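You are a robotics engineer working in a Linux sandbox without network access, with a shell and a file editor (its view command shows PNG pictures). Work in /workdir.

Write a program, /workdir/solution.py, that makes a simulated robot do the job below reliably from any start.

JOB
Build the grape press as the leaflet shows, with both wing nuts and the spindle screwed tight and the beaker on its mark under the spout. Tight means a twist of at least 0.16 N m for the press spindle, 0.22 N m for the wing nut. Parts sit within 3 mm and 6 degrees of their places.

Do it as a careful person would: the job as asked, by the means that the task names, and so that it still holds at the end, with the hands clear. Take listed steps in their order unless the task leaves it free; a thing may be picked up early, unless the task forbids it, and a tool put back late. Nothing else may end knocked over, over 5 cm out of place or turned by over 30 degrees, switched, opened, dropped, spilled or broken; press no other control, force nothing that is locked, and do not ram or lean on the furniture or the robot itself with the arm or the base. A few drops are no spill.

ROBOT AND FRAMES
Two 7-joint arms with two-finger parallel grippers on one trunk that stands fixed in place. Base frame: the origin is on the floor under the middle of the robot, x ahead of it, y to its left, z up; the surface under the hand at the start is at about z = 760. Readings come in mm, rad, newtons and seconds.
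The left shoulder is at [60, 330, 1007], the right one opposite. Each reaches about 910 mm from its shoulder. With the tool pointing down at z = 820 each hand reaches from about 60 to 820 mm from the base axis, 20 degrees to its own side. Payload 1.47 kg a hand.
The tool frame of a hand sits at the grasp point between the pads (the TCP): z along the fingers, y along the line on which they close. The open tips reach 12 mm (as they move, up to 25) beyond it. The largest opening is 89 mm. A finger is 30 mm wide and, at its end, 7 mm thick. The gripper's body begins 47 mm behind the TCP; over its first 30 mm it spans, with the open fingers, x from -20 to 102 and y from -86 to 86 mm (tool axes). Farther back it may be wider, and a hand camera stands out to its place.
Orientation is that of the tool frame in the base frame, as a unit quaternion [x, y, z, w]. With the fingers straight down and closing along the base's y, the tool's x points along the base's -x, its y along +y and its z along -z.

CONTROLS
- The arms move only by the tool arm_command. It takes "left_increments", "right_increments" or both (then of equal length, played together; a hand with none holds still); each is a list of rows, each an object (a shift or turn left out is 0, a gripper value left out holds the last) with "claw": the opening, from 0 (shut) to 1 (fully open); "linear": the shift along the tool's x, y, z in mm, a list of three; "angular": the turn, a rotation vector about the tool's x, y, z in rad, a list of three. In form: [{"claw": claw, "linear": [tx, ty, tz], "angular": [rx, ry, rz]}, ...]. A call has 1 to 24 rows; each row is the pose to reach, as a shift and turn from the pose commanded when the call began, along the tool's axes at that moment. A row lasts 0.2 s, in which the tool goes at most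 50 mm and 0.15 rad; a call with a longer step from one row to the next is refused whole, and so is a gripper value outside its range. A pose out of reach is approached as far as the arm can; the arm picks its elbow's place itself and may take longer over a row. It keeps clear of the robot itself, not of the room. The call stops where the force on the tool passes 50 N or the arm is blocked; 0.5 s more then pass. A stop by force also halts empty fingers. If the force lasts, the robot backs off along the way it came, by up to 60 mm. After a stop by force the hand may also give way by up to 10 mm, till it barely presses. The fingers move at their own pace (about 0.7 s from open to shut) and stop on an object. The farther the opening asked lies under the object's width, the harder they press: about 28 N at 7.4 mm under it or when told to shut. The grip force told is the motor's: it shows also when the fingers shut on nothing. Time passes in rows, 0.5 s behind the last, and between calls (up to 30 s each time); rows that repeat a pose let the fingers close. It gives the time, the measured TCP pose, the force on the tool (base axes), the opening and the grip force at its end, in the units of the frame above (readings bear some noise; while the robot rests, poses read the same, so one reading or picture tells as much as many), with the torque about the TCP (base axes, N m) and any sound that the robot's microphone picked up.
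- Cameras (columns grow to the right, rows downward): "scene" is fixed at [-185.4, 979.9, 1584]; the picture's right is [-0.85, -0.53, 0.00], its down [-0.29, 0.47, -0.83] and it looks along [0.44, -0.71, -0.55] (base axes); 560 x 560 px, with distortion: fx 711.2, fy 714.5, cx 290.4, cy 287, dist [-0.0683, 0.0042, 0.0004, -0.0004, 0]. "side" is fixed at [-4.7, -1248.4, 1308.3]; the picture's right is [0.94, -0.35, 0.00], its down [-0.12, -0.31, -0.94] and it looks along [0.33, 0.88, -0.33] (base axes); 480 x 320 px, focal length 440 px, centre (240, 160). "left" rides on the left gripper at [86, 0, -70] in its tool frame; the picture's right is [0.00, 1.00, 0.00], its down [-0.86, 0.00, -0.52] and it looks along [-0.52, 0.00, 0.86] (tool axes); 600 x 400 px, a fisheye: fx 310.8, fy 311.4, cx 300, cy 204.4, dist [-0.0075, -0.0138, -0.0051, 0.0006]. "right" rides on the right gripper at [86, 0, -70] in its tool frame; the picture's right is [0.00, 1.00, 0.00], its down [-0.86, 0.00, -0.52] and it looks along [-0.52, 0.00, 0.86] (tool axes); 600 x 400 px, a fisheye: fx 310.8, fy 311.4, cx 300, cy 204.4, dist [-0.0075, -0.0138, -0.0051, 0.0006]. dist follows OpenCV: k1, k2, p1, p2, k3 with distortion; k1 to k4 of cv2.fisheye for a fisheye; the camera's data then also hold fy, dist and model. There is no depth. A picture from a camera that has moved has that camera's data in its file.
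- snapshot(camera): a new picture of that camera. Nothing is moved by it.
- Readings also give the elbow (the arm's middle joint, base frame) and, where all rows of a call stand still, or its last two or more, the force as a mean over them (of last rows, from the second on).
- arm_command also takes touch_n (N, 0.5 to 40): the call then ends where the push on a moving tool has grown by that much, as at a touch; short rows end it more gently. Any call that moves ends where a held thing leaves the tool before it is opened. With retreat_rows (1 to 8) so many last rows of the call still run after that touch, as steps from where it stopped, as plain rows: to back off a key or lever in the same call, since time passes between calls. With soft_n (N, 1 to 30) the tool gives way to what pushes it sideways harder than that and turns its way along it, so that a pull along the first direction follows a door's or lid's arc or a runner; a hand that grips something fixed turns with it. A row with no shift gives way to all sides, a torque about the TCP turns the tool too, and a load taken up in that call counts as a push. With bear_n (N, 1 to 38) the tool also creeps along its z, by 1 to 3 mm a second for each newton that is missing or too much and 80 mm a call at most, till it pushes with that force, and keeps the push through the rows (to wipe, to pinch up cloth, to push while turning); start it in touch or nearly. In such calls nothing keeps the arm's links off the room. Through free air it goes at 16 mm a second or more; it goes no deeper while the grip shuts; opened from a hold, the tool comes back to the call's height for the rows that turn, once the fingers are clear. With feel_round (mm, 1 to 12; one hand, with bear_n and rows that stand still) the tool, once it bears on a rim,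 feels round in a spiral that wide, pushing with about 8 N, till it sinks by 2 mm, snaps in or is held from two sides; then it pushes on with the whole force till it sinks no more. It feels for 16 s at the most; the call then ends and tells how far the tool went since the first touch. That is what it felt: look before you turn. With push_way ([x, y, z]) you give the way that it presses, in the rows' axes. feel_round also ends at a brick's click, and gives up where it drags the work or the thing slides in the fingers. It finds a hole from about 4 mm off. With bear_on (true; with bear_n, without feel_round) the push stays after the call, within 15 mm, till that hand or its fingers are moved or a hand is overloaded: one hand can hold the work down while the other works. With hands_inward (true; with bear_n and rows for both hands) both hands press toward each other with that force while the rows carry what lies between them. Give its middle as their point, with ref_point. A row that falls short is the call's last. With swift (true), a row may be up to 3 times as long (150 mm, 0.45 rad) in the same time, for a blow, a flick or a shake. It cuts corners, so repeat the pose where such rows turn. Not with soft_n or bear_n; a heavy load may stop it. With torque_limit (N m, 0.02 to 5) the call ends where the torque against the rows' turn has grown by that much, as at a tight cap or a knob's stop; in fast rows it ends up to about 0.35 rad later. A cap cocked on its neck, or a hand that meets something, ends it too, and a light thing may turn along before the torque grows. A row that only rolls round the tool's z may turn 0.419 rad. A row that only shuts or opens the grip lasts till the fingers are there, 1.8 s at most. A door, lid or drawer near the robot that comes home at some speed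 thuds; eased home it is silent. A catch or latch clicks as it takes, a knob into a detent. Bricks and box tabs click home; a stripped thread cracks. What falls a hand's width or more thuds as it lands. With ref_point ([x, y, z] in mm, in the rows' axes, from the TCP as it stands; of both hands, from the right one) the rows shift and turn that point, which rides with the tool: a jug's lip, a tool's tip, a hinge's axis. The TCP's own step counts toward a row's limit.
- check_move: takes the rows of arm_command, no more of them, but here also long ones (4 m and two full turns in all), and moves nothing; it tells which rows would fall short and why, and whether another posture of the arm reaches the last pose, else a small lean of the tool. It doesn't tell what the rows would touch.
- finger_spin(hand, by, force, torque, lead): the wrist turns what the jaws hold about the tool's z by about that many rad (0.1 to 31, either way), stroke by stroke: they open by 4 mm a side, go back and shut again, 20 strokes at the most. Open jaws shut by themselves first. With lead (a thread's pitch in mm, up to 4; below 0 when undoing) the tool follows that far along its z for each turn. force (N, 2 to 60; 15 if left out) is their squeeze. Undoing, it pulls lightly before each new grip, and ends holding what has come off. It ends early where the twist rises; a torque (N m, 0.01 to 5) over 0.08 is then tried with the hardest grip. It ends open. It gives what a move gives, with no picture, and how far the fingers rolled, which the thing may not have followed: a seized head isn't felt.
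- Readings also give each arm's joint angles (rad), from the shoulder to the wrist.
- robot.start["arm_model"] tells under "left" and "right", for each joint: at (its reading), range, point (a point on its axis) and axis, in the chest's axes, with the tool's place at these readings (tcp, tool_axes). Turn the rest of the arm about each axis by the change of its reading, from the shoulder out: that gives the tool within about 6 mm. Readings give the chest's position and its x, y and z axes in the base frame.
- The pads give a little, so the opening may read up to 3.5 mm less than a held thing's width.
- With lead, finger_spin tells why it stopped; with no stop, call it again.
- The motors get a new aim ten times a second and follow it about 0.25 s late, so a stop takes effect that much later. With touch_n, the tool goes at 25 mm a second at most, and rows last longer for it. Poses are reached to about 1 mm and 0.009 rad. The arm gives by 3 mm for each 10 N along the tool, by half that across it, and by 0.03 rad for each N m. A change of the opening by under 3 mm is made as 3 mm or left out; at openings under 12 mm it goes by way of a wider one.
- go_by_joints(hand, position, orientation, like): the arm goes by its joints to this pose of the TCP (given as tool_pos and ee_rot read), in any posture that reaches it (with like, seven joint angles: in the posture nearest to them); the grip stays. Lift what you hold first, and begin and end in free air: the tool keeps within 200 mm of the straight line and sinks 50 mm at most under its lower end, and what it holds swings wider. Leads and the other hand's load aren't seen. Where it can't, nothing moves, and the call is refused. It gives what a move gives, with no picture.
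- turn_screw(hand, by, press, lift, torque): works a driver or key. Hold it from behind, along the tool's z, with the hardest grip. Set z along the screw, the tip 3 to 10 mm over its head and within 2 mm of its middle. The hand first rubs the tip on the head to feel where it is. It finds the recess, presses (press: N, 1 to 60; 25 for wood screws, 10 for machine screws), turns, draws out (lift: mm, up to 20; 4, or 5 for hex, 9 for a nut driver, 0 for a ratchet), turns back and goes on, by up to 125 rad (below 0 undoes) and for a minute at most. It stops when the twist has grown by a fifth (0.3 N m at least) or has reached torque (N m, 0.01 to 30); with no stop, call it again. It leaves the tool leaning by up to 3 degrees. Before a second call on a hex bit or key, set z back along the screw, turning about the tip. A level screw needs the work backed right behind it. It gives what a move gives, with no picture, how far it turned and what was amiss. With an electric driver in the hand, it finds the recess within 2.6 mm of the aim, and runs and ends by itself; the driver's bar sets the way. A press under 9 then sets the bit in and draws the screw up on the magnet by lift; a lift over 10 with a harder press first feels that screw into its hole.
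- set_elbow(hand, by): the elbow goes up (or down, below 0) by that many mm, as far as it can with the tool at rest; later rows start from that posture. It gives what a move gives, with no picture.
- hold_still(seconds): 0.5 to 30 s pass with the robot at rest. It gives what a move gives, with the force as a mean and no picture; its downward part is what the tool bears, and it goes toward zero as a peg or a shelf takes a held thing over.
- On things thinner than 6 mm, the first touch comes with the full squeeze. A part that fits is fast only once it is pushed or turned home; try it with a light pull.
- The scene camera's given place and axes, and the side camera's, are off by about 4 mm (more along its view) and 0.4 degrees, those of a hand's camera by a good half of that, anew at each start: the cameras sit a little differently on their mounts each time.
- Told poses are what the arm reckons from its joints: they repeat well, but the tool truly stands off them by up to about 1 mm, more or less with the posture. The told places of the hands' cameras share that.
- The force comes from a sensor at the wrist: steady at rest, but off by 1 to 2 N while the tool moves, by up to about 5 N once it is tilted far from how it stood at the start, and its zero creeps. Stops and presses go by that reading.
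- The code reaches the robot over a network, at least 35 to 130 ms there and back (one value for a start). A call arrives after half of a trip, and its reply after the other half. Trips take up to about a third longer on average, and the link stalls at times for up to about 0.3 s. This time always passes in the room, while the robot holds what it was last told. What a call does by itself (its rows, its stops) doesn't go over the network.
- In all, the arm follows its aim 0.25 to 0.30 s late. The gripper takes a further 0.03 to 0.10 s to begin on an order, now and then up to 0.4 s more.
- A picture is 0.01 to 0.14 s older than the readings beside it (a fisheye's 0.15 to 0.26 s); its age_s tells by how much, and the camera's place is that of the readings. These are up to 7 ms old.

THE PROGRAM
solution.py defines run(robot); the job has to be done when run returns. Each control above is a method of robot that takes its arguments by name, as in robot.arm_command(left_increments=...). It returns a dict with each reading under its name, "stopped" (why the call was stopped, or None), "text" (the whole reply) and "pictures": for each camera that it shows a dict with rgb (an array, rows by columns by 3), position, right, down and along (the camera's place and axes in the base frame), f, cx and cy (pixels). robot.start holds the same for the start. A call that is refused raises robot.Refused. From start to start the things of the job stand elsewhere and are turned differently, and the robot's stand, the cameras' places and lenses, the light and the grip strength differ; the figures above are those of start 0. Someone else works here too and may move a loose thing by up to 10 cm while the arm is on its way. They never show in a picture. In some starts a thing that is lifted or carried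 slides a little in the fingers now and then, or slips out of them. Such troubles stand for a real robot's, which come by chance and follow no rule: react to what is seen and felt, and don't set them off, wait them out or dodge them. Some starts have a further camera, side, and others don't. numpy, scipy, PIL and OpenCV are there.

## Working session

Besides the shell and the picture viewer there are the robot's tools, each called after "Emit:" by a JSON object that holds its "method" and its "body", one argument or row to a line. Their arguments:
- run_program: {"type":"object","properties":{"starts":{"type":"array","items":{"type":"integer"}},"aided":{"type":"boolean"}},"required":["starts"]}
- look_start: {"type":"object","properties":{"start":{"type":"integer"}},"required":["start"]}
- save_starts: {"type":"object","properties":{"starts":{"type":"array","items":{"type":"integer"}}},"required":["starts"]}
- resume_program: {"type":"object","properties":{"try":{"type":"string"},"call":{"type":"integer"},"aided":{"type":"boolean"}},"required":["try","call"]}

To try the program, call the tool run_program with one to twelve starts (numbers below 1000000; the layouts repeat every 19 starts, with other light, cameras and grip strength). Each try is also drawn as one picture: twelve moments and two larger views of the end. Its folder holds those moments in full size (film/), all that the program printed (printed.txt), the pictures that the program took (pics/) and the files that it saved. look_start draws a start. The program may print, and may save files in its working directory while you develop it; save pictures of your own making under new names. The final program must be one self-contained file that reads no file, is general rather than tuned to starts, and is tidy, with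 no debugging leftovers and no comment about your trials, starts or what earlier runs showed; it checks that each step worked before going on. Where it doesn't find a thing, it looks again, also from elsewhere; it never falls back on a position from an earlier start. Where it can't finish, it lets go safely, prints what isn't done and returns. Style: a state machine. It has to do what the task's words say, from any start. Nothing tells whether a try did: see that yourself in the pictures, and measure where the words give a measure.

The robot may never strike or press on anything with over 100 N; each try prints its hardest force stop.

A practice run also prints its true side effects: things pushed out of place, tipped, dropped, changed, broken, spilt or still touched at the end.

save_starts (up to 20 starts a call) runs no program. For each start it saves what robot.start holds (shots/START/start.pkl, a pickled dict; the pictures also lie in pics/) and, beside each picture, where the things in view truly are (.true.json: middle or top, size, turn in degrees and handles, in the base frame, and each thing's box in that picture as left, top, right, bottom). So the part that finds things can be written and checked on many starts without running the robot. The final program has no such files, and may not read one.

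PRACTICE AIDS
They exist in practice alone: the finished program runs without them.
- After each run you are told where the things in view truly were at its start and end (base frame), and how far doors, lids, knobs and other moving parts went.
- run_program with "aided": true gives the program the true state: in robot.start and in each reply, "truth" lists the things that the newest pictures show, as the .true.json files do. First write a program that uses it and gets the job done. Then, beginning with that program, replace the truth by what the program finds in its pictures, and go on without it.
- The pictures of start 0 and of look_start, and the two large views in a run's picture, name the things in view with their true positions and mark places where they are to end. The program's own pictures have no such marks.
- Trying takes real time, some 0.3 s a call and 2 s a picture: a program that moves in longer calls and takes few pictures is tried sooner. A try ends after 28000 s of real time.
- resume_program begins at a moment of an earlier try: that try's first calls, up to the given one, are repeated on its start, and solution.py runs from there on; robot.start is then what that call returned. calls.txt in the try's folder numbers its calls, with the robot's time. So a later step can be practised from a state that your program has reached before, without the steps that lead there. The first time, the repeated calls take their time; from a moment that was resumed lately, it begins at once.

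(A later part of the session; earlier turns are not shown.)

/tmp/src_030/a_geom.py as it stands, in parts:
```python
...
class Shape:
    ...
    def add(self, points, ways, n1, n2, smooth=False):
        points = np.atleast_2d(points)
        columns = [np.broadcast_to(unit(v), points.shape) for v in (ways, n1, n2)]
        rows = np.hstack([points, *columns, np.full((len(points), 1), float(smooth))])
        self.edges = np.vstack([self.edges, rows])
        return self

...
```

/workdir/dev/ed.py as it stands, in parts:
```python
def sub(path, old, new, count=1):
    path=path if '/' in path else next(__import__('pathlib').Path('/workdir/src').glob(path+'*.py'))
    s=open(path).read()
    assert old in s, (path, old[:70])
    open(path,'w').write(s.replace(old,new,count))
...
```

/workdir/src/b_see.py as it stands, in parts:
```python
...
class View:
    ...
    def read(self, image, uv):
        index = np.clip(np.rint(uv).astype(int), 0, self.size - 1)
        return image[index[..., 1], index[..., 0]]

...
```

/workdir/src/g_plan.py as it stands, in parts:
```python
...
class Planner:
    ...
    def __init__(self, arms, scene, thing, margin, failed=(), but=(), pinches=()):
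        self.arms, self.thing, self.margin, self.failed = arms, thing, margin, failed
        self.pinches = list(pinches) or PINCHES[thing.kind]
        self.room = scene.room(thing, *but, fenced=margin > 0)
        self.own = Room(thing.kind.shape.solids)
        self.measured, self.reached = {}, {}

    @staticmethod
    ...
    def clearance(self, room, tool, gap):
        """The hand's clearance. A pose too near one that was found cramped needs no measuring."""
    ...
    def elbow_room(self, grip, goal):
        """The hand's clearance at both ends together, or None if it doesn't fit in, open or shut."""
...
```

```bash
cd /workdir && cat src/j_job.py
```

```text
# ---------------------------------------------------------------- the job

ALL_ROUND = (0.55, 0.3, 0.15, 0.5)
TWO_SIDES = (0.25, 0.25)
CLOSE_UP = (0.35, 0.45, 0.3)
FEELERS = np.array([(0, 0), (1, 0), (-1, 0), (0, 1), (0, -1), (2, 0), (-2, 0), *grid((-1.4, 1.4), (-1.4, 1.4))])
SETBACKS = 13


class Job:
    """The state machine: each state is a method that does its work and gives the next state."""

    def __init__(self, robot):
        self.robot = robot
        self.right, self.left = self.arms = [Arm(robot, 'right'), Arm(robot, 'left')]
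        self.scene = Scene([arm.chain.shoulder for arm in self.arms])
        self.pilot = Pilot(self.arms, self.scene)
        self.todo, self.press_in_doubt = list(STEPS), False
        self.arm = self.right
        self.thing = self.carry = self.stroke = self.hold = self.goal = self.near = None
        self.opening, self.setbacks, self.shoves, self.failed, self.bumped = OPEN, 0, 0, [], False

    def run(self, state=None):
        state = state or self.find_press
        while state:
            try:
                state = state()
            except (Trouble, self.robot.Refused) as trouble:
                print(f'{self.step.kind.name}, {state.__name__}: {trouble}')
                state = self.after_trouble(state)

    def after_trouble(self, state):
        self.setbacks += 1
        if state == self.give_up:
            return self.report
        if self.setbacks > SETBACKS:
            return self.give_up
        return state if state in (self.find_press, self.survey_mat, self.survey_rack) else self.recover

    def count_setback(self, complaint):
        self.setbacks += 1
        if self.setbacks > SETBACKS:
            raise Trouble(complaint)

    @property
    def step(self):
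        return self.todo[0]

    @property
    def press(self):
        return self.scene.one(PRESS).T

    # -- finding things

    def locate(self, kind, arm, centre, half, distance, views=()):
        """Finds one of the big things near a place, looking from more and more sides. Gives the pictures."""
        views = list(views)
        for aside in (np.zeros(3), *circle(half, 0, 4)):
            if self.scene.one(kind) or (views and self.scene.search(kind, views, centre, half, count=3)):
                return views
            views = views[-2:] + self.pilot.look_at(centre + aside, distance, TWO_SIDES, arm)
        raise Trouble(f'the {kind.name} is nowhere to be seen')

    def calibrate(self, arm):
        """Puts a hand camera's mount right, and the press's pose with it."""
        arm.camera = Camera(STEADY)
        views = self.pilot.look_at(apply(self.press, (0, 0, PLATE)), 280, ALL_ROUND, arm)
        fit = self.scene.fit_press(views, self.press, 5, camera=arm.camera)
        if len(views) < 3 or fit.match < 0.7 - 0.04 * self.setbacks:
            arm.camera = Camera()
            raise Trouble(f'the {arm.name} camera has no clear view of the press')
        self.scene.move_press(fit.T)

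    def survey(self, tray, arm, side, kinds, small, nooks):
        """Finds a tray beside the press and the parts on it; small ones from close by."""
        views = self.locate(tray, arm, self.press[:3, 3] + (-35, 290 * side, BOARD), 130, 330)
        T = self.scene.one(tray).T
        if tray is RACK:
            self.scene.find_staves(views)
        for kind in kinds:
            self.scene.search(kind, views, T[:3, 3], 230, self.missing(kind))
        for nook in nooks:
            views += self.pilot.look_at(apply(T, nook), 230, (0.35, 0.35), arm)
        self.scene.search(small, views, apply(T, np.mean(nooks, 0)), 170, self.missing(small), count=4 * len(nooks))

    def missing(self, kind):
        return sum(step.kind is kind for step in self.todo) - len(self.scene.loose(kind))

    def inspect(self, kind, point):
        """Pictures of a place from close by. What they show in a new place nearby is followed there."""
        top = self.scene.room(fenced=False).ground(point[None, :2], 900)[0]
        views = self.pilot.look_at(np.array([*point[:2], max(point[2], top)]), 200 + kind.radius, CLOSE_UP)
        for thing in self.scene.review(views) if len(views) > 1 else ():
            fit = self.scene.search_closely(thing.kind, views, thing.centre, 90)
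            self.scene.note(thing.kind, (self.scene.settled(thing.kind, fit) or fit).T if fit else thing.T)
        return views

    def confirm(self, kind, views, poses):
        """Notes and gives a part if the pictures show it in one of some poses."""
        poses = [T for T in poses if self.scene.is_new(kind, T)]
        if not poses or not kind.shown_by(fit := self.scene.recognise(kind, views, poses, (3, 3, 3, 0.1, 0.1, 0.1))):
            return None
        if kind.lugs or not self.step.fits(inv(self.press) @ fit.T):
            fit = self.scene.settled(kind, fit) or fit
        return self.scene.note(kind, fit.T)

    def second_look(self, kind, T):
        """Notes and gives a part if new pictures, too, show it in a pose or close to it."""
        views = self.inspect(kind, point := apply(T, kind.middle))
        if thing := self.confirm(kind, views, [T]):
            return thing
        fit = self.scene.search_closely(kind, views, point, 35)
        return fit and self.confirm(kind, views, [fit.T])

    def seek(self, kind, near, likely):
        """Looks for a part: in some likely poses, round a place, then all over the work table."""
        tiles = apply(self.press, grid((-110, 70), span(540, 180), [BOARD]))
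        for tile in (near, *sorted(tiles, key=lambda tile: math.dist(tile, near))):
            views = self.inspect(kind, tile)
            if self.missing(kind) < 1:
                return self.scene.loose(kind)[-1]
            thing = self.confirm(kind, views, [T for T in likely if math.dist(T[:2, 3], tile[:2]) < 130])
            if not thing and (fit := self.scene.search_closely(kind, views, tile, 140)):
                thing = self.second_look(kind, fit.T)
            if thing:
                return thing
        return None

    def find_press(self):
        self.scene.things.clear()
        views = self.locate(PRESS, self.right, np.array([520, -100, TABLE]), 250, 440)
        self.locate(LEAFLET, self.right, self.press[:3, 3] + (240, -50, TABLE), 130, 440, views)
        for arm in self.arms[::-1]:
            self.calibrate(arm)
        return self.survey_mat

    def survey_mat(self):
        self.survey(MAT, self.right, -1, (RING, HOOP, BEAKER), NUT, [(-100, -130, BOARD), (20, -130, BOARD)])
        return self.survey_rack

    def survey_rack(self):
        self.survey(RACK, self.left, 1, (YOKE, PLUNGER), SPINDLE, [BLOCK - 20 * EZ])
        return self.next_step

    # -- from one step to the next

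    def next_step(self):
        self.thing, self.carry, self.setbacks, self.shoves, self.failed, self.bumped = None, None, 0, 0, [], False
        self.near = (self.scene.one(MAT if self.step.kind in (HOOP, RING, NUT, BEAKER) else RACK)).centre
        return self.find if self.missing(self.step.kind) > 0 else self.plan

    def step_done(self):
        self.todo.pop(0)
        return self.next_step if self.todo else self.finish

    def find(self):
        """Forgets where the part was and looks for it anew."""
        likely = self.step.seatings(self.press) if self.carry else []
        likely += [holder.poses[0] for holder in holders(self.step.kind, self.scene.one(RACK).T)]
        if self.thing in self.scene.things:
            self.scene.things.remove(self.thing)
            likely.append(self.thing.T)
        self.thing = self.seek(self.step.kind, self.near, likely)
        if self.thing is None:
            if self.scene.loose(self.step.kind):
                return self.plan
            self.setbacks += 3
            raise Trouble('it is nowhere to be seen')
        if self.step.kind is YOKE:
            self.tell_top()
        return self.seated if self.step.fits(inv(self.press) @ self.thing.T) else self.plan

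    def tell_top(self):
        """The yoke's two faces look alike. Its top is taken to face up, or else the way that it has rolled."""
        yoke = self.thing
        if yoke.T[:3, 2] @ (*(yoke.centre - self.near)[:2], 200) < -8:
            yoke.move(yoke.T @ flips(18)[1])

    def plan(self):
        """Chooses a part, an arm and a grip; where the part lies too cramped for a good one, a shove."""
        loose = sorted(self.scene.loose(self.step.kind), key=lambda thing: math.dist(thing.centre, self.press[:3, 3]))
        things, place = [self.thing] if self.thing else loose, self.step.place(self.press)
        carry = self.bumped and best_carry(self.arms, self.scene, things, place, 2.5, self.failed)
        carry = carry or best_carry(self.arms, self.scene, things, place, 0.3, self.failed)
        self.thing = carry.thing if carry else things[0]
        self.near = self.thing.centre
        if (not carry or carry.grip.risk) and self.shoves < 2:
            self.stroke = Planner(self.arms, self.scene, self.thing, 0.3).shove(self.scene.table_edge())
            if self.stroke:
                return self.shove
        makeshifts = [lambda: rough_carry(self.arms, self.scene, self.thing, 0.3, self.failed),
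                      lambda: best_carry(self.arms, self.scene, [self.thing], place, -1.5, self.failed),
                      lambda: rough_carry(self.arms, self.scene, self.thing, -1.5, self.failed)]
        for makeshift in np.roll(makeshifts, -(len(self.failed) // 2)):
            carry = carry or makeshift()
        if not carry:
            raise Trouble('no grip fits in')
        self.carry, self.arm = carry, carry.arm
        return self.approach

    def shove(self):
        self.shoves += 1
        self.arm, q, (high, start, *_, end, away), bear = self.stroke
        self.pilot.travel(self.arm, high, q)
        self.arm.jaws(0)
        self.arm.glide(shifted(start, 30 * EZ), touch_n=8)
        self.arm.trim()
        self.arm.feel(start, 3)
        push = {'bear_n': bear} if bear else {'touch_n': 8}
        self.arm.glide(shifted(end, EZ * (self.arm.aim[2, 3] - start[2, 3] + 0.5)), pace=4, **push)
        self.arm.glide(away)
        self.near = self.near + (end - start)[:3, 3] * 0.7
        return self.find

    # -- taking a part to its place

    def approach(self):
        """Brings the open hand over the part and makes sure that the part is still there."""
        carry, thing = self.carry, self.thing
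        self.opening = carry.grip.width + SLACK
        self.failed.append((self.arm, carry.approach[0]))
        self.pilot.travel(self.arm, carry.approach[-1], carry.q_pick, self.opening)
        fit = self.scene.recognise(thing.kind, [self.arm.look()], [thing.T], (2, 2, 0.4, 1e-3, 1e-3, 1e-3), thing)
        if fit.match < 0.4 or apart(fit.T, thing.T)[0] > 4.5:
            raise Trouble('it is not where it was')
        thing.move(fit.T)
        return self.grasp

    def grasp(self):
        arm, grip = self.arm, self.carry.grip
        tool = self.thing.T @ grip.T
        arm.glide(tool @ pose((0, 0, -32)), touch_n=8)
        arm.trim()
        idle = arm.force
        free = arm.feel(tool, 5)
        self.bumped = apply(inv(arm.T), tool[:3, 3])[2] > grip.spare
        if self.bumped:
            raise Trouble('the fingers met something')
        if free and self.scene.room(self.thing).hand_clearance(shifted(tool, -2 * EZ), self.opening, 0) < 0:
            arm.feel(shifted(tool, -3 * EZ), 2.5)
        arm.jaws(0)
        if not self.grips():
            raise Trouble('the fingers did not take it')
        self.hold = shifted(inv(grip.T), apply(inv(arm.T), tool[:3, 3]) * (1, 0, 1))
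        aside = (self.carry.lift[0] - self.carry.approach[0])[:3, 3]
        free = arm.glide(shifted(arm.aim, aside), shifted(arm.aim, aside + 20 * EZ), touch_n=10)
        self.make_sure_of_hold()
        if not free or idle[2] - arm.force[2] > self.thing.kind.weight + 1.5:
            raise Trouble('it is caught on something')
        return self.transport

    def grips(self):
        return self.carry.grip.least < self.arm.gap < self.carry.grip.width + 3

    def make_sure_of_hold(self):
        if not self.grips():
            raise Trouble('it has left the fingers')

    def transport(self):
        self.pilot.travel(self.arm, self.carry.lower[-1], self.carry.q_place, None, self.thing, self.hold)
        return self.align

    def align(self):
        """Sees, in one picture, how the part sits in the fingers and where the press stands."""
        arm, thing, carry = self.arm, self.thing, self.carry
        self.make_sure_of_hold()
        view = arm.look()
        fit = fit_in_hand(thing.kind, self.hold, view)
        hold = inv(view.tool) @ fit.T
        slid, swung = apart(inv(hold) @ pose(12 * EZ), inv(self.hold) @ pose(12 * EZ))
        if fit.match > 0.25 and swung < 0.35:
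            self.hold = hold
        if carry.place.final and (self.hold is not hold or slid > 8):
            raise Trouble('it has shifted in the fingers')
        self.goal = carry.goal
        thing.move(view.tool @ self.hold)
        if carry.place.final:
            seat = inv(self.press) @ carry.goal
            self.track_press([view])
            self.goal = self.press @ seat
        return self.seat

    def seat(self):
        """Lowers the part into its place. Where it lands on a rim, tries aside: first the way it may have swung."""
        arm, place = self.arm, self.carry.place
        tool = self.goal @ inv(self.hold)
        arm.glide(shifted(tool, place.aside + EZ * (arm.aim[2, 3] - tool[2, 3])))
        above = place.entry + 5
        across = unit(tool[:3, 1] * (1, 1, 0))
        for aside in FEELERS[:None if place.entry else 1] @ (np.cross(across, EZ), across) * self.thing.kind.play:
            ways = [place.aside + EZ * above, place.aside + 1.5 * EZ, 4 * EZ] if place.aside.any() else [EZ * above]
            if arm.glide(*[shifted(tool, aside + way) for way in ways], touch_n=6):
                arm.trim()
            height = self.push_down(tool[2, 3], self.step.push if place.final else 5)
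            self.make_sure_of_hold()
            if height < (min(0.7 * place.entry, 12) or 12):
                return self.release
            above = max(above, height + 4)
            arm.shift(EZ * (above - height), touch_n=20)
        raise Trouble('it does not go in')

    def push_down(self, bottom, force):
        """Pushes the held part down as long as it sinks. Gives how high it stays over its place."""
        arm, before = self.arm, np.inf
        while 1.0 < (height := arm.T[2, 3] - bottom) < before - 0.7:
            if before < np.inf:
                arm.aim = pose(arm.T[:3, 3], arm.aim[:3, :3])
            arm.feel(shifted(arm.aim, EZ * (bottom - 2.5 - arm.aim[2, 3])), force, 16)
            before = height
        return height

    def release(self):
        self.thing.move(self.arm.T @ self.hold)
        self.near = self.thing.centre
        self.let_go(math.dist(self.carry.leave[0][:3, 3], self.carry.leave[-1][:3, 3]))
        if not self.carry.place.final:
            self.failed = []
            self.count_setback('it does not come into a good grip')
            return self.find
        return self.check

    def let_go(self, back=50):
        self.hold = None
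        self.arm.jaws(max(self.opening, self.arm.gap))
        self.arm.glide(self.arm.aim @ pose((0, 0, -back)), pace=20)

    def check(self):
        """Looks whether the part sits in its place."""
        thing, views = self.thing, [self.arm.look()]
        for last in (False, True):
            self.track_press(views)
            fit = self.scene.recognise(thing.kind, views, [thing.T], (1.5, 1.5, 1.5, 0.03, 0.03, 0.1), thing)
            if fit.match > 0.4 and self.step.fits(inv(self.press) @ fit.T):
                thing.move(fit.T)
                return self.seated
            views = last or self.pilot.look_at(thing.centre, 240, CLOSE_UP, self.arm)
        raise Trouble('it does not sit right')

    def track_press(self, views):
        """Follows the small shifts of the press."""
        fit = self.scene.fit_press(views, self.press, 2, self.thing)
        self.press_in_doubt = fit.match < 0.3
        if self.press_in_doubt:
            raise Trouble('the press is not where it was')
        self.scene.move_press(fit.T)

    def seated(self):
        thing, step = self.thing, self.step
        thing.seat = step.nearest(inv(self.press) @ thing.T)
        thing.move(self.press @ thing.seat)
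        return self.take_head if step.thread else self.step_done

    # -- screwing

    def take_head(self):
        """Brings the open hand down round the head of a nut or of the spindle."""
        thing, thread = self.thing, self.step.thread
        grip = downward((0, 0, thread.tips + finger_tip(thread.width)), 0)
        options = [(abs(arm.chain.roll(q) + 1.6) + 3 * arm.chain.strain(q) + (arm is not self.arm), arm, spin @ grip, q)
                   for arm in self.arms for spin in spins(round(2 * math.pi / thread.period))
                   for q in arm.chain.postures(thing.T @ pose(55 * EZ) @ spin @ grip)]
        if not options:
            raise Trouble('its head is out of reach')
        _, arm, grip, q = min(options, key=lambda option: option[0])
        self.arm, self.opening = arm, thread.sweep
        self.pilot.travel(arm, thing.T @ pose(55 * EZ) @ grip, q, self.opening)
        view = arm.look()
        self.track_press([view])
        fit = self.scene.refit(thing, [view], (0.4, 0.4, 1, 0.01, 0.01, 0.1), 4, 3, 2, 2)
        if fit.match < 0.35:
            raise Trouble('its head is not where it was')
        tool = flat(*fit.T[:3, 3], yaw_of(fit.T)) @ grip
        arm.glide(shifted(tool, 30 * EZ))
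        arm.trim()
        if not arm.feel(tool, 5):
            raise Trouble('the fingers met something')
        self.goal = shifted(tool, EZ * (self.step.seat[2, 3] - thread.sink - fit.T[2, 3]))
        return self.screw

    def screw(self):
        """Turns the head stroke by stroke, following the thread down, till the twist rises."""
        arm, thread = self.arm, self.step.thread
        tool, home = arm.aim, self.goal[2, 3]
        left = 2 * math.pi * ((tool[2, 3] - home) / thread.pitch + 3)
        end = thread.period * math.floor(5 / thread.period) / 2
        while left > 0:
            self.shut_on_head()
            stroke = end - arm.roll
            rolls = np.linspace(0, stroke, math.ceil(stroke / 0.22) + 1)[1:]
            sinks = np.minimum(rolls * thread.pitch / (2 * math.pi), tool[2, 3] - home)
            poses = [tool @ pose(EZ * (sink + 1), rot(EZ * roll)) for roll, sink in zip(rolls, sinks)]
            if not arm.play(poses, torque_limit=0.13):
                arm.aim = flat(*tool[:2, 3], arm.T[2, 3], yaw_of(arm.aim) - yaw_of(tool)) @ pose(matrix=tool[:3, :3])
                return self.tighten
            left -= stroke
            tool = self.roll_back(poses[-1] @ pose(-EZ), 2 * end)
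        raise Trouble('the thread does not take')

    def shut_on_head(self):
        self.arm.jaws(0)
        if abs(self.arm.gap - self.step.thread.width) > 4:
            raise Trouble('the fingers did not take its head')

    def roll_back(self, tool, angle):
        """Opens the fingers and turns them back round the head. Gives the tool's new pose."""
        self.arm.play([tool], self.opening)
        rolls = np.linspace(0, angle, math.ceil(angle / 0.4) + 1)[1:]
        if not self.arm.play([tool @ turn(-EZ * roll) for roll in rolls]):
            raise Trouble('the fingers met something')
        return self.arm.aim

    def tighten(self):
        """Turns on in small steps till the twist is well over what is asked."""
        arm, thread = self.arm, self.step.thread
        self.roll_back(arm.aim, thread.period * max(0, math.ceil((arm.roll - 1) / thread.period)))
        arm.rest()
        idle, twists = arm.moment[2], [0, 0]
        self.shut_on_head()
        while np.mean(twists[-3:]) < thread.twist and twists[-1] < 1.7 * thread.twist:
            if arm.roll > 2.8:
                return self.screw_on
            arm.play([arm.aim @ turn(EZ * (0.05 if twists[-1] < 0.6 * thread.twist else 0.02))] * 3)
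            twists.append(arm.moment[2] - idle)
        self.let_go(55)
        return self.check_home

    def screw_on(self):
        self.count_setback('it does not get tight')
        self.roll_back(self.arm.aim, math.pi)
        return self.screw

    def check_home(self):
        """Looks whether the tight part is all the way down."""
        thing, step, views = self.thing, self.step, [self.arm.look()]
        self.track_press(views)
        give = (0.4, 0.4, 2, 0.01, 0.01, 0.15)
        fit = self.scene.recognise(thing.kind, views, step.seatings(self.press), give, thing)
        if fit.match < 0.35 or fit.T[2, 3] > step.seat[2, 3] - step.thread.sink + 2.5:
            raise Trouble('it is tight before it is down')
        thing.seat = step.nearest(inv(self.press) @ fit.T)
        thing.move(self.press @ thing.seat)
        return self.step_done

    # -- when something goes wrong, and the end

    def recover(self):
        """Frees the hand, then takes a new look at the press and the part."""
        self.free_hand()
        if self.press_in_doubt or self.setbacks % 3 == 0:
            self.find_press_again()
        return self.find

    def find_press_again(self):
        views = self.pilot.look_at(apply(self.press, (0, 0, 850)), 340, CLOSE_UP)
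        if len(views) < 2 or (fit := self.scene.search_press(views, self.thing)).match < 0.45:
            raise Trouble('the press is nowhere to be seen')
        self.scene.move_press(fit.T)
        self.press_in_doubt = False

    def free_hand(self):
        """Puts a held part back where it was taken from, and draws the hand away."""
        arm, carry = self.arm, self.carry
        if self.hold is not None and self.grips():
            at_goal = apart(arm.aim, carry.lower[0])[0] < apart(arm.aim, carry.lift[0])[0]
            if at_goal and arm.aim[2, 3] < carry.lower[-1][2, 3]:
                arm.shift(EZ * (carry.lower[-1][2, 3] - arm.aim[2, 3]), touch_n=20)
            if math.dist(arm.aim[:2, 3], carry.lift[0][:2, 3]) > 8:
                self.pilot.travel(arm, carry.lift[-1], carry.q_pick, None, self.thing, self.hold)
            arm.feel(carry.lift[0], 6, 30)
        elif self.hold is not None:
            self.near = np.array([*arm.T[:2, 3], BOARD])
        cramped = self.scene.room().clearance(placed(load_balls(arm.gap), arm.T), BERTH) < BERTH
        if cramped or self.hold is not None:
            self.let_go(50 if cramped or self.grips() else 0)

    def give_up(self):
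        self.free_hand()
        return self.finish

    def finish(self):
        for arm in self.arms:
            with contextlib.suppress(Trouble, self.robot.Refused):
                self.pilot.park(arm)
        return self.report

    def report(self):
        if self.todo:
            print('Not done:', ', '.join(step.kind.name for step in self.todo))
        else:
            print('The grape press is built.')


def run(robot):
    Job(robot).run()
```

```bash
cd /workdir && cat dev/cover.py; cat dev/rp.py
```

```text
# cover.py KIND step seed n : planning coverage for random dropped poses
exec(open('/workdir/dev/rp.py').read())
from scipy.spatial import Delaunay
kind=KINDS[sys.argv[1]]; k=int(sys.argv[2]); rng=np.random.default_rng(int(sys.argv[3])); n=int(sys.argv[4])
def fresh(s):
    arms,sc,pr=scene(s)
    for step in STEPS[:k]:
        th=min(sc.loose(step.kind),key=lambda t:math.dist(t.centre,pr[:3,3])); th.move(pr@step.seat); th.seat=step.seat
    return arms,sc,pr
RS={YOKE:[np.eye(4),np.eye(4),turn(EY*math.pi/2)],STAVE:[turn(EY*math.pi/2)]*3+[ON_SIDE],HOOP:[np.eye(4)],RING:[np.eye(4)],PLUNGER:[np.eye(4),turn(EX*1.04)],BEAKER:[np.eye(4),ON_SIDE],SPINDLE:[turn(EX*1.22)],NUT:[np.eye(4),ON_SIDE,turn(EX*math.pi)]}[kind]
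starts=[int(os.path.basename(f)[5:-4]) for f in glob.glob('/tmp/scene*.pkl') if os.path.basename(f)[5:-4].isdigit()]
done=0
while done<n:
    s=int(rng.choice(starts))
    try: arms,sc,pr=fresh(s)
    except Exception: continue
    if not sc.loose(kind): continue
    th=min(sc.loose(kind),key=lambda t:math.dist(t.centre,pr[:3,3])); sc.things.remove(th); room=sc.room(fenced=False)
    for _ in range(300):
        u=rng.random()**1.3; front=apply(pr,(-150,0,0)); xy=((1-u)**2*th.centre+2*u*(1-u)*(0.5*front+0.5*(th.centre+pr[:3,3])/2)+u*u*pr[:3,3])[:2]+rng.normal(0,25,2)
        rest=RS[rng.integers(len(RS))]; yaw=yaw_of(th.T)+rng.normal(0,0.2) if kind is YOKE else rng.uniform(0,6.3)
        T=flat(0,0,0,yaw)@rest; T[:3,3]=(*xy,0)-apply(T,kind.middle)
        pts=placed(kind.balls,T)[:,:3]; gap=pts[:,2]-room.ground(pts[:,:2],850); T=shifted(T,-EZ*gap.min()); touch=pts[gap<gap.min()+1.5,:2]
        if room.clearance(placed(kind.balls,T),2)<-0.7: continue
        try:
            if kind in(YOKE,STAVE,HOOP,RING) and Delaunay(touch).find_simplex(xy)<0: continue
        except Exception: continue
        break
    else: continue
    th=sc.note(kind,T); t0=time.time(); r=playout(fakejob(arms,sc,k,th)); done+=1
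    ok='ok ' if 'final' in r[-1] else 'BAD'
    print(ok,s,apply(inv(pr),apply(T,kind.middle)).round(0),'rack',onrack(sc,T,kind)[0].round(0),(inv(pr)@T)[:3,2].round(1),[x if len(x)<7 else ' '.join(x.split()[1:4]) for x in r],round(time.time()-t0),flush=True)
    if ok=='BAD': pickle.dump((s,k,T),open(f'/tmp/bad_{kind.name[-4:]}_{sys.argv[3]}_{done}.pkl','wb'))
# offline replay of a final run's pictures
exec(open('/workdir/dev/pl.py').read())
import json
class Pics:
    def __init__(s,run):
        s.dir=glob.glob(f'/workdir/runs/{run}*')[0]; s.start=int(s.dir.split('start')[-1])
        s.fs=[f for f in sorted(glob.glob(s.dir+'/pics/*.png'),key=lambda f:int(os.path.basename(f).split('_')[0])) if not os.path.basename(f).startswith('000')]
        s.cams={'left':Camera(STEADY),'right':Camera(STEADY)}
    def side(s,i): return s.fs[i][:-4].split('_')[-1]
    def __call__(s,i,gap=89):
        p=json.load(open(s.fs[i][:-4]+'.json')); p['rgb']=cv2.imread(s.fs[i])[...,::-1].copy()
        return View(p,s.cams[s.side(i)],frame(p['position'],p['along'],p['right'])@inv(MOUNT),gap)
    def many(s,*i): return [s(k) for k in i]
def rebuild(P):
    st=pickle.load(open(f'/workdir/shots/{P.start%19}/start.pkl','rb')); arms=[FA(st,'right'),FA(st,'left')]
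    sc=Scene([a.chain.shoulder for a in arms]); P.cams['right'].give=UNTRIED
    v=P.many(0,1); sc.search(PRESS,v,np.array([520,-100,TABLE]),250,count=3); sc.search(LEAFLET,v,sc.one(PRESS).T[:3,3]+(240,-50,TABLE),130,count=3)
    P.cams['right'].give=STEADY
    for side,idx in (('left',(2,3,4,5)),('right',(6,7,8,9))):
        assert all(P.side(i)==side for i in idx)
        f=sc.fit_press(P.many(*idx),sc.one(PRESS).T,5,camera=P.cams[side]); sc.move_press(f.T)
    pr=sc.one(PRESS).T
    v=P.many(10,11); sc.search(MAT,v,pr[:3,3]+(-35,-290,BOARD),130,count=3)
    for k in (RING,HOOP,BEAKER): sc.search(k,v,sc.one(MAT).T[:3,3],230)
    v+=P.many(12,13,14,15); sc.search(NUT,v,apply(sc.one(MAT).T,(-40,-130,BOARD)),170,2,count=8)
    v=P.many(16,17); sc.search(RACK,v,pr[:3,3]+(-35,290,BOARD),130,count=3); sc.find_staves(v)
    for k in (YOKE,PLUNGER): sc.search(k,v,sc.one(RACK).T[:3,3],230)
    v+=P.many(18,19); sc.search(SPINDLE,v,apply(sc.one(RACK).T,BLOCK-20*EZ),170,1,count=4)
    return arms,sc
def onrack(sc,T,kind=STAVE):
    R=inv(sc.one(RACK).T)@T; return apply(R,kind.middle).round(1),R[:3,2].round(2),R[:3,0].round(2)
def fakejob(arms,sc,k,thing):
    j=Job.__new__(Job); j.arms,j.scene,j.todo,j.thing=arms,sc,STEPS[k:],thing; j.bumped,j.failed,j.shoves,j.setbacks=False,[],0,0; return j
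def playout(j,most=6):
    """plans and pretends that each move works"""
    out=[]
    for _ in range(most):
        try: r=j.plan()
        except Trouble as e: return out+['NONE']
        if r==j.shove:
            j.shoves+=1; s=j.stroke; way=(s[2][3]-s[2][1])[:3,3]; out.append('drag' if s[3] else 'shove')
            j.thing.move(shifted(j.thing.T,way*(1 if s[3] else 0.75)))
        else:
            out.append(tell(j.carry))
            if j.carry.place.final: return out
            j.thing.move(j.carry.goal)
    return out+['LOOP']
```

```bash
cd /workdir && export OPENBLAS_NUM_THREADS=1 && (timeout -s INT 420 python3 dev/cover.py "wing nut" 14 1 24 > /tmp/cov_nut.txt 2>&1 &) ; (timeout -s INT 130 python3 dev/cover.py spindle 16 1 10; timeout -s INT 90 python3 dev/cover.py beaker 17 1 10; timeout -s INT 70 python3 dev/cover.py "lower hoop" 10 1 8; timeout -s INT 70 python3 dev/cover.py "top ring" 11 1 8; timeout -s INT 70 python3 dev/cover.py plunger 12 1 8) 2>&1 | cut -c1-200; sleep 5; cut -c1-200 /tmp/cov_nut.txt
```

```text
Traceback (most recent call last):
  File "/workdir/dev/cover.py", line 30, in <module>
    th=sc.note(kind,T); t0=time.time(); r=playout(fakejob(arms,sc,k,th)); done+=1
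                                          ~~~~~~~^^^^^^^^^^^^^^^^^^^^^^^
  File "<string>", line 38, in playout
  File "/workdir/src/j_job.py", line 186, in plan
    carry = carry or best_carry(self.arms, self.scene, things, place, 0.3, self.failed)
                     ~~~~~~~~~~^^^^^^^^^^^^^^^^^^^^^^^^^^^^^^^^^^^^^^^^^^^^^^^^^^^^^^^^
  File "/workdir/src/g_plan.py", line 332, in best_carry
    other = detour(arms, scene, thing, place, margin, failed)
  File "/workdir/src/g_plan.py", line 317, in detour
    for carry in filter(None, map(planner.carry, perches(scene, thing, RESTS[thing.kind], free))):
                 ~~~~~~^^^^^^^^^^^^^^^^^^^^^^^^^^^^^^^^^^^^^^^^^^^^^^^^^^^^^^^^^^^^^^^^^^^^^^^^^^
  File "/workdir/src/g_plan.py", line 233, in carry
    if (room := self.elbow_room(grip, goal)) is not None:
                ~~~~~~~~~~~~~~~^^^^^^^^^^^^
  File "/workdir/src/g_plan.py", line 169, in elbow_room
    least[end] = min(least[end], self.clearance(self.room, T @ grip.T, gap))
                                 ~~~~~~~~~~~~~~^^^^^^^^^^^^^^^^^^^^^^^^^^^^
  File "/workdir/src/g_plan.py", line 162, in clearance
    earlier.append((tuple(tool[:3, 3]), room.hand_clearance(tool, gap, self.margin)))
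                                        ~~~~~~~~~~~~~~~~~~~^^^^^^^^^^^^^^^^^^^^^^^^
  File "/workdir/src/d_reach.py", line 168, in hand_clearance
    clearance = self.clearance(placed(balls, T), clearance)
                               ~~~~~~^^^^^^^^^^
  File "/workdir/src/d_reach.py", line 132, in placed
    return np.column_stack([apply(T, balls[:, :3]), balls[:, 3]])
           ~~~~~~~~~~~~~~~^^^^^^^^^^^^^^^^^^^^^^^^^^^^^^^^^^^^^^^
KeyboardInterrupt
ok  11 [ -12. -237.  794.] rack [  38. -527.  794.] [ 0.2 -1.   0. ] ['w48 c0.86/0.06 45>45'] 0
ok  17 [ -19. -225.  794.] rack [  20. -508.  794.] [ 1.  -0.3  0. ] ['w48 c0.93/0.05 30>60'] 1
ok  13 [ -12. -201.  788.] rack [  39. -488.  788.] [-0.  0.  1.] ['w48 c0.53/0.07 30>30'] 7
ok  9 [ -27. -322.  793.] rack [  28. -613.  794.] [-0.1  1.   0. ] ['w48 c0.89/0.04 30>60'] 0
ok  3 [  52. -355.  795.] rack [  96. -653.  796.] [-1.  -0.3  0. ] ['w48 c0.99/0.09 45>45'] 0
ok  10 [ -63. -148.  789.] rack [ -39. -429.  789.] [ 1.  -0.2 -0. ] ['w48 c0.62/0.10 30>30', 'w48 c0.90/0.05 30>60'] 3
ok  16 [ -13. -184.  794.] rack [  24. -474.  794.] [ 0.2  1.  -0. ] ['w48 c0.22/0.06 0>0', 'w48 c1.20/0.11 60>30'] 4
ok  8 [  44. -331.  794.] rack [  60. -634.  793.] [ 0.4 -0.9  0. ] ['w48 c0.90/0.05 30>60'] 1
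ok  12 [  24. -387.  790.] rack [  18. -662.  790.] [0. 0. 1.] ['w48 c0.45/0.07 30>30'] 8
ok  17 [  14. -380.  790.] rack [  54. -663.  790.] [0. 0. 1.] ['w48 c0.36/0.16 15>15'] 2
ok  11 [-165. -224.  778.] rack [-115. -514.  778.] [0. 0. 1.] ['w7 c0.73/0.45 15>15'] 2
ok  13 [-121. -276.  778.] rack [ -70. -564.  778.] [-0.  0.  1.] ['w7 c0.90/0.45 15>15'] 2
ok  3 [-102. -211.  778.] rack [ -62. -514.  778.] [0. 0. 1.] ['w5 c1.60/0.37 0>0', 'w7 c0.79/0.43 0>0'] 7
ok  16 [-164. -206.  778.] rack [-126. -497.  778.] [-0.  0.  1.] ['w7 c0.70/0.45 15>15'] 1
ok  15 [-154. -196.  778.] rack [ -74. -504.  778.] [0. 0. 1.] ['w7 c0.76/0.36 0>0'] 2
ok  16 [-150. -228.  778.] rack [-112. -520.  778.] [-0.  0.  1.] ['w7 c0.89/0.43 0>0'] 1
ok  1 [-112. -236.  778.] rack [ -69. -524.  778.] [0. 0. 1.] ['w7 c0.76/0.45 0>0', 'w7 c0.81/0.43 0>0'] 3
ok  17 [-153. -221.  778.] rack [-113. -505.  778.] [0. 0. 1.] ['w7 c0.37/0.22 15>15', 'w7 c0.82/0.43 0>0'] 3
ok  11 [  25. -257.  780.] rack [  75. -548.  780.] [0. 0. 1.] ['w7 c0.47/0.21 0>0'] 0
ok  13 [  35. -275.  780.] rack [  86. -563.  780.] [-0.  0.  1.] ['w7 c0.47/0.21 0>0'] 0
ok  3 [  68. -221.  780.] rack [ 108. -519.  780.] [0. 0. 1.] ['w7 c0.52/0.21 0>0'] 0
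ok  16 [  16. -246.  780.] rack [  54. -535.  780.] [-0.  0.  1.] ['w7 c0.47/0.21 0>0'] 0
ok  7 [  34. -241.  780.] rack [  76. -534.  780.] [ 0. -0.  1.] ['w7 c0.48/0.21 0>0'] 0
ok  4 [  20. -218.  780.] rack [  70. -505.  780.] [ 0. -0.  1.] ['w7 c0.47/0.21 0>0'] 0
ok  17 [ -17. -202.  780.] rack [  22. -485.  780.] [0. 0. 1.] ['w7 c0.47/0.21 0>0'] 0
ok  11 [  -8. -224.  780.] rack [  42. -514.  780.] [0. 0. 1.] ['w7 c0.47/0.21 0>0'] 0
ok  11 [-25. 218. 835.] rack [ 26. -73. 835.] [ 0.2 -0.8  0.5] ['w24 c0.50/0.09 15>45'] 0
ok  17 [ -5. 179. 834.] rack [  32. -104.  835.] [ 0.8 -0.2  0.5] ['w24 c0.81/0.05 28>45'] 2
ok  13 [ -9. 189. 855.] rack [ 40. -99. 854.] [-0.  0.  1.] ['w24 c0.07/0.07 0>0'] 0
ok  9 [ -2. 257. 864.] rack [ 55. -33. 864.] [-0.1  0.9  0.5] ['w24 c0.51/0.06 30>30'] 1
ok  3 [ 59. 359. 834.] rack [ 83.  61. 835.] [-0.8 -0.2  0.5] ['w24 c0.41/0.06 30>30'] 0
ok  14 [ 47. 339. 835.] rack [ 67.  43. 835.] [ 0.7 -0.5  0.5] ['w24 c0.51/0.06 30>30'] 1
ok  3 [-11. 169. 841.] rack [  19. -131.  841.] [ 0.1 -0.9  0.5] ['w24 c0.96/0.14 26>60'] 1
ok  1 [ 55. 257. 865.] rack [ 78. -24. 865.] [-0.8 -0.4  0.5] ['w24 c0.45/0.08 30>30'] 0
ok  11 [-118. -208.  778.] rack [ -68. -498.  778.] [ 0.2 -1.   0. ] ['w40 c1.21/0.17 45>45'] 1
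ok  17 [-55. -93. 780.] rack [ -16. -376.  780.] [ 0.9  0.3 -0. ] ['w22 c2.86/0.26 60>60', 'w40 c0.92/0.02 30>60'] 6
ok  7 [-107. -232.  783.] rack [ -65. -533.  783.] [-0.  0. -1.] ['w18 c0.25/0.03 0>0', 'w40 c1.91/0.53 60>30', 'w40 c0.93/0.03 45>45'] 20
ok  10 [-56. -44. 859.] rack [ -33. -325.  859.] [ 0. -0.  1.] ['w34 c1.08/0.23 15>15', 'w40 c0.12/0.03 15>15'] 30
ok  3 [ -45. -105.  785.] rack [  -8. -406.  785.] [-0. -0. -1.] ['w40 c1.86/0.53 60>30', 'w40 c0.84/0.03 45>45'] 1
ok  10 [ -24. -198.  778.] rack [   1. -479.  778.] [-0.7  0.8  0. ] ['w40 c1.61/0.01 0>90'] 3
ok  7 [-112. -150.  778.] rack [ -75. -452.  778.] [ 1.  0. -0.] ['w40 c1.65/0.01 0>90'] 5
ok  2 [ -39. -202.  783.] rack [  -8. -496.  783.] [-0. -0. -1.] ['w40 c1.80/0.53 60>30', 'w40 c0.83/0.03 45>45'] 1
ok  17 [ -77. -121.  785.] rack [ -39. -405.  785.] [-0. -0. -1.] ['w40 c1.85/0.53 60>30', 'w40 c0.92/0.02 30>60'] 3
ok  2 [ -45. -393.  781.] rack [ -27. -687.  781.] [0. 0. 1.] ['w40 c0.03/0.03 0>0'] 0
ok  16 [ -62. -270.  778.] rack [ -23. -560.  778.] [-1.   0.2 -0. ] ['w40 c1.36/0.14 30>60'] 1
ok  4 [ -54. -283.  783.] rack [  -4. -570.  783.] [-0.  0. -1.] ['w40 c1.74/0.53 60>30', 'w40 c0.88/0.03 45>45'] 1
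ok  3 [ -12. -367.  785.] rack [  33. -667.  785.] [-0. -0. -1.] ['w40 c1.76/0.53 60>30', 'w40 c0.84/0.03 45>45'] 1
ok  17 [-160. -377.  781.] rack [-120. -661.  780.] [-0.9 -0.5  0. ] ['w40 c1.24/0.17 45>45'] 1
ok  11 [ -55. -112.  785.] rack [  -5. -402.  785.] [-0. -0. -1.] ['w40 c1.95/0.67 60>30', 'w40 c0.83/0.03 45>45'] 1
ok  14 [-106. -427.  773.] rack [ -38. -731.  773.] [-0. -0. -1.] ['shove', 'w40 c1.82/0.53 60>30', 'w40 c0.83/0.03 45>45'] 8
ok  7 [ -49. -107.  781.] rack [ -14. -405.  781.] [ 0. -0.  1.] ['w40 c0.51/0.04 30>30'] 3
ok  18 [-141. -236.  779.] rack [-101. -538.  779.] [0. 0. 1.] ['w40 c0.12/0.03 15>15'] 3
ok  5 [ -52. -109.  785.] rack [ -18. -421.  785.] [-0. -0. -1.] ['w18 c0.46/0.03 30>30', 'w40 c1.85/0.53 60>30', 'w40 c0.83/0.03 45>45'] 10
ok  6 [ -12. -299.  783.] rack [  -3. -573.  783.] [-0. -0. -1.] ['w40 c2.82/1.42 60>31', 'w40 c0.93/0.03 45>45'] 3
ok  6 [ -32. -316.  779.] rack [ -23. -590.  779.] [0. 0. 1.] ['w40 c0.03/0.03 0>0'] 0
ok  10 [ -89. -354.  783.] rack [ -62. -635.  783.] [-0.  0. -1.] ['w18 c0.17/0.03 15>15', 'w18 c0.43/0.03 30>30', 'w40 c1.78/0.53 60>30', 'w40 c1.09/0.02 15>75'] 43
ok  17 [ -68. -178.  778.] rack [ -29. -461.  778.] [ 0.7  0.7 -0. ] ['w40 c1.60/0.01 0>90'] 1
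ok  16 [ -91. -266.  778.] rack [ -52. -556.  778.] [1.  0.2 0. ] ['w40 c1.30/0.19 30>60'] 1
```

```bash
cd /workdir && export OPENBLAS_NUM_THREADS=1 && (timeout -s INT 500 python3 dev/cover.py spindle 16 2 10 > /tmp/cov_sp2.txt 2>&1 &) ; timeout -s INT 500 python3 dev/cover.py spindle 16 1 10 2>&1 | cut -c1-200 | tail -15; cut -c1-200 /tmp/cov_sp2.txt | tail -15
```

```text
            ~~~~~~~~~~^^^^^^^^^^^^^^^^^^^^^^^^^^^^^^^^^^^^^^^^^^^^^^^^^^^^^^^^^^^^^^^
  File "/workdir/src/g_plan.py", line 332, in best_carry
    other = detour(arms, scene, thing, place, margin, failed)
  File "/workdir/src/g_plan.py", line 317, in detour
    for carry in filter(None, map(planner.carry, perches(scene, thing, RESTS[thing.kind], free))):
                 ~~~~~~^^^^^^^^^^^^^^^^^^^^^^^^^^^^^^^^^^^^^^^^^^^^^^^^^^^^^^^^^^^^^^^^^^^^^^^^^^
  File "/workdir/src/g_plan.py", line 233, in carry
    if (room := self.elbow_room(grip, goal)) is not None:
                ~~~~~~~~~~~~~~~^^^^^^^^^^^^
  File "/workdir/src/g_plan.py", line 169, in elbow_room
    least[end] = min(least[end], self.clearance(self.room, T @ grip.T, gap))
                                 ~~~~~~~~~~~~~~^^^^^^^^^^^^^^^^^^^^^^^^^^^^
  File "/workdir/src/g_plan.py", line 159, in clearance
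    far = math.dist(position, tool[:3, 3])
KeyboardInterrupt
ok  12 [ 71.  79. 840.] rack [  80. -198.  840.] [-0.6  0.7  0.3] ['w52 c0.97/0.08 45>45'] 3
ok  9 [ 52. 172. 797.] rack [ 109. -119.  797.] [-0.9  0.4  0.3] ['w52 c1.09/0.16 55>15'] 1
ok  13 [ 29. 165. 797.] rack [  78. -123.  797.] [-0.9 -0.1  0.3] ['w52 c0.96/0.16 35>45'] 1
ok  7 [ 50. 159. 797.] rack [  70. -134.  797.] [-0.5  0.8  0.3] ['w52 c0.69/0.04 25>45'] 1
ok  4 [ 11. 180. 797.] rack [  64. -107.  797.] [ 0.6 -0.8  0.3] ['w52 c1.46/0.18 17>60'] 3
ok  16 [ 52. 158. 797.] rack [  83. -131.  797.] [-0.9 -0.2  0.3] ['w52 c1.04/0.07 17>60'] 2
ok  11 [ 65. 261. 835.] rack [116. -30. 835.] [-0.8 -0.5  0.3] ['w52 c0.64/0.05 40>30'] 0
ok  13 [ 79. 146. 795.] rack [ 129. -142.  795.] [0.9 0.4 0.3] ['w52 c0.68/0.08 25>45'] 1
ok  8 [ 46. 145. 795.] rack [  94. -160.  795.] [-0.2  0.9  0.3] ['w52 c0.65/0.04 25>45'] 0
ok  1 [ 21. 144. 795.] rack [  49. -139.  795.] [0.9 0.3 0.3] ['w52 c0.76/0.04 28>45'] 2
```

```bash
cd /workdir && export OPENBLAS_NUM_THREADS=1 && sed -i 's|^    th=sc.note(kind,T); t0=time.time(); r=playout|    if os.environ.get("V"): print("case",s,apply(inv(pr),apply(T,kind.middle)).round(0),(inv(pr)@T)[:3,2].round(2),flush=True)\n    th=sc.note(kind,T); t0=time.time(); r=playout|' dev/cover.py && V=1 timeout -s INT 20 python3 dev/cover.py spindle 16 1 10 2>&1 | grep case; cat src/d_reach.py | sed -n 120,169p; cat src/h_steps.py
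```

```text
case 11 [  2. 164. 797.] [-0.3   0.89  0.34]
        fingers.append(skin(finger, 3.5 if fine else 14))
        side = [(0, tip - 42), (17, tip - 42), (44, -47), (52, -90), (-10, -90)]
        knuckles.append(Solid([(x, s * (gap / 2 + y), z) for x in (-19, 19) for y, z in side]))
    body = [Solid([(x * w, y, z) for x in (-1, 1) for y in (-53, 53) for w, z in ((18, -50), (35, -110), (35, -160))]),
            block(-58, -32, -25, 25, -122, -82), block(74, 112, -14, 14, -102, -66),
            block(37, 88, -14, 14, -130, -90), drum(46, -260, -160, n=8)]
    if not fine:
        return [np.vstack(fingers + [skin(s, 22, 6) for s in knuckles + body])]
    return fingers + [skin(s, 7, 3) for s in knuckles] + [skin(s, 9, 5) for s in body]


def placed(balls, T):
    return np.column_stack([apply(T, balls[:, :3]), balls[:, 3]])


class Room:
    """Solids to keep clear of."""

    def __init__(self, solids):
        self.solids = list(solids)
        self.low = np.array([s.corners.min(0) for s in self.solids])
        self.high = np.array([s.corners.max(0) for s in self.solids])

    def clearance(self, balls, enough):
        """The least distance of some balls from the solids, exact up to enough."""
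        points, reach = balls[:, :3], balls[:, 3:] + enough
        near = ((self.low < (points + reach).max(0)) & (self.high > (points - reach).min(0))).all(1)
        for k in np.nonzero(near)[0]:
            close = ((points + reach > self.low[k]) & (points - reach < self.high[k])).all(1)
            if close.any():
                enough = min(enough, (self.solids[k].distance(points[close]) - balls[close, 3]).min())
        return enough

    def ground(self, xy, ceiling=np.inf):
        """The height of the uppermost solid, under a ceiling, at each of some places."""
        height = np.full(len(xy), TABLE)
        for solid in self.solids:
            up = solid.planes[solid.planes[:, 2] > 0.1]
            top = (-(xy @ up[:, :2].T + up[:, 3]) / up[:, 2]).min(1)
            over = (solid.distance(np.column_stack([xy, top])) < 0.1) & (top < ceiling)
            height = np.where(over, np.maximum(height, top), height)
        return height

    def hand_clearance(self, T, gap, least):
        """The hand's distance from the solids, up to 6 mm. It stops measuring once that is under least."""
        clearance = 6.0
        for balls in hand_balls(round(gap), True):
            if clearance >= least:
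                clearance = self.clearance(placed(balls, T), clearance)
        return clearance


# ---------------------------------------------------------------- the leaflet's steps

class Thread:
    """How a part is screwed down: its pitch, how far it sinks and the twist (N m) that it is given.

    Its head looks alike after a turn by period. It is held across its width, the fingertips at
    the height tips, and the fingers pass round it when they are opened to sweep.
    """

    def __init__(self, pitch, sink, twist, period, width, tips, sweep):
        self.pitch, self.sink, self.twist = pitch, sink, twist
        self.period, self.width, self.tips, self.sweep = period, width, tips, sweep


class Step:
    """One part and its seat, in the frame of the press; within is how far off it may be seen there."""

    def __init__(self, kind, seat, entry, push, aside=(0, 0, 0), thread=None, within=2.5):
        self.kind, self.seat, self.entry, self.push, self.within = kind, seat, entry, push, within
        self.aside, self.thread = np.array(aside, float), thread

    def place(self, press):
        return Place([press @ self.seat @ symmetry for symmetry in SYMMETRIES[self.kind]],
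                     self.entry, press[:3, :3] @ self.aside, final=True)

    def seatings(self, press):
        """The poses in which the part may be seen in its seat."""
        if not self.thread:
            return [press @ self.seat]
        period, sink = self.thread.period, self.thread.sink
        return [press @ shifted(self.seat, -EZ * sunk) @ spin
                for sunk in np.linspace(0, sink, round(sink / 3)) for spin in spins(round(period / 0.35), period)]

    def nearest(self, T):
        """The way of sitting in the seat that is most like a pose on the press."""
        if len(SYMMETRIES[self.kind]) > 4:
            sunk = np.clip(self.seat[2, 3] - T[2, 3], 0, self.thread.sink if self.thread else 0)
            return flat(*self.seat[:2, 3], self.seat[2, 3] - sunk, yaw_of(T))
        return min((self.seat @ same for same in SYMMETRIES[self.kind]), key=lambda seat: apart(seat, T)[1])

    def fits(self, T):
        """Whether a pose on the press is near enough to the seat."""
        seat = self.nearest(T)
        off = math.dist(apply(seat, self.kind.middle), apply(T, self.kind.middle))
        return off < self.within and apart(seat, T)[1] < (0.16 if self.thread else 0.08)


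NUT_THREAD = Thread(pitch=1.25, sink=7.5, twist=0.37, period=math.pi, width=17, tips=4, sweep=52)
SPINDLE_THREAD = Thread(pitch=2, sink=13, twist=0.25, period=math.pi / 3, width=51.5, tips=-6, sweep=63)
STEPS = [
    *(Step(STAVE, slot_frame(k) @ pose((0, 0, PLATE - 16)), 16, 10) for k in (0, 1, -1, 2, -2, 3, -3, 4, -4, 5)),
    Step(HOOP, pose((0, 0, PLATE)), 60, 8),
    Step(RING, pose((0, 0, PLATE + 44)), 16, 8),
    Step(PLUNGER, pose((0, 0, PLATE)), 63, 6),
    Step(YOKE, pose((0, 0, SHOULDER)), 32, 8),
    *(Step(NUT, pose((0, y, ROD_TOP - 6.5)), 6.5, 5, thread=NUT_THREAD) for y in (100, -100)),
    Step(SPINDLE, pose((0, 0, SHOULDER + 49)), 25, 5, thread=SPINDLE_THREAD),
    Step(BEAKER, pose(MARK), 0, 4, aside=(-22, 0, 3), within=1.8),
]
```

```bash
cd /workdir && export OPENBLAS_NUM_THREADS=1 && python3 - <<'E'
exec(open('/workdir/dev/ed.py').read())
sub('g_','''        self.measured, self.reached = {}, {}
''','''        self.measured, self.reached, self.blocked = {}, {}, set()
''')
sub('g_','''            least[end] = min(least[end], self.clearance(self.room, T @ grip.T, gap))
            if least[end] < self.margin:
                return None
''','''            least[end] = min(least[end], self.clearance(self.room, T @ grip.T, gap))
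            if least[end] < self.margin:
                if T is self.thing.T:
                    self.blocked.add(grip)
                return None
''')
sub('g_','''                if (room := self.elbow_room(grip, goal)) is not None:
''','''                if grip not in self.blocked and (room := self.elbow_room(grip, goal)) is not None:
''')
E
grep -n "def move" -A6 src/f_scene.py; V=1 timeout -s INT 400 python3 dev/cover.py spindle 16 1 3 2>&1 | cut -c1-200 | tail -15
```

```text
16:    def move(self, T):
17-        self.T, self.bodies, self.centre = T, self.kind.shape.bodies(T), apply(T, self.kind.middle)
18-
19-
20-class Scene:
21-    def __init__(self, shoulders):
22-        self.things = []
--
165:    def move_press(self, T):
166-        self.one(PRESS).move(T)
167-        for thing in self.things:
168-            if thing.seat is not None:
169-                thing.move(T @ thing.seat)
170-
171-    def fit_press(self, views, T, give, *but, **options):
  File "/workdir/src/g_plan.py", line 169, in elbow_room
    least[end] = min(least[end], self.clearance(self.room, T @ grip.T, gap))
                                 ~~~~~~~~~~~~~~^^^^^^^^^^^^^^^^^^^^^^^^^^^^
  File "/workdir/src/g_plan.py", line 162, in clearance
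    earlier.append((tuple(tool[:3, 3]), room.hand_clearance(tool, gap, self.margin)))
                                        ~~~~~~~~~~~~~~~~~~~^^^^^^^^^^^^^^^^^^^^^^^^
  File "/workdir/src/d_reach.py", line 168, in hand_clearance
    clearance = self.clearance(placed(balls, T), clearance)
  File "/workdir/src/d_reach.py", line 146, in clearance
    near = ((self.low < (points + reach).max(0)) & (self.high > (points - reach).min(0))).all(1)
                        ~~~~~~~~~~~~~~~~~~~~^^^
    def _amax(a, axis=None, out=None, keepdims=False,
    
KeyboardInterrupt
```

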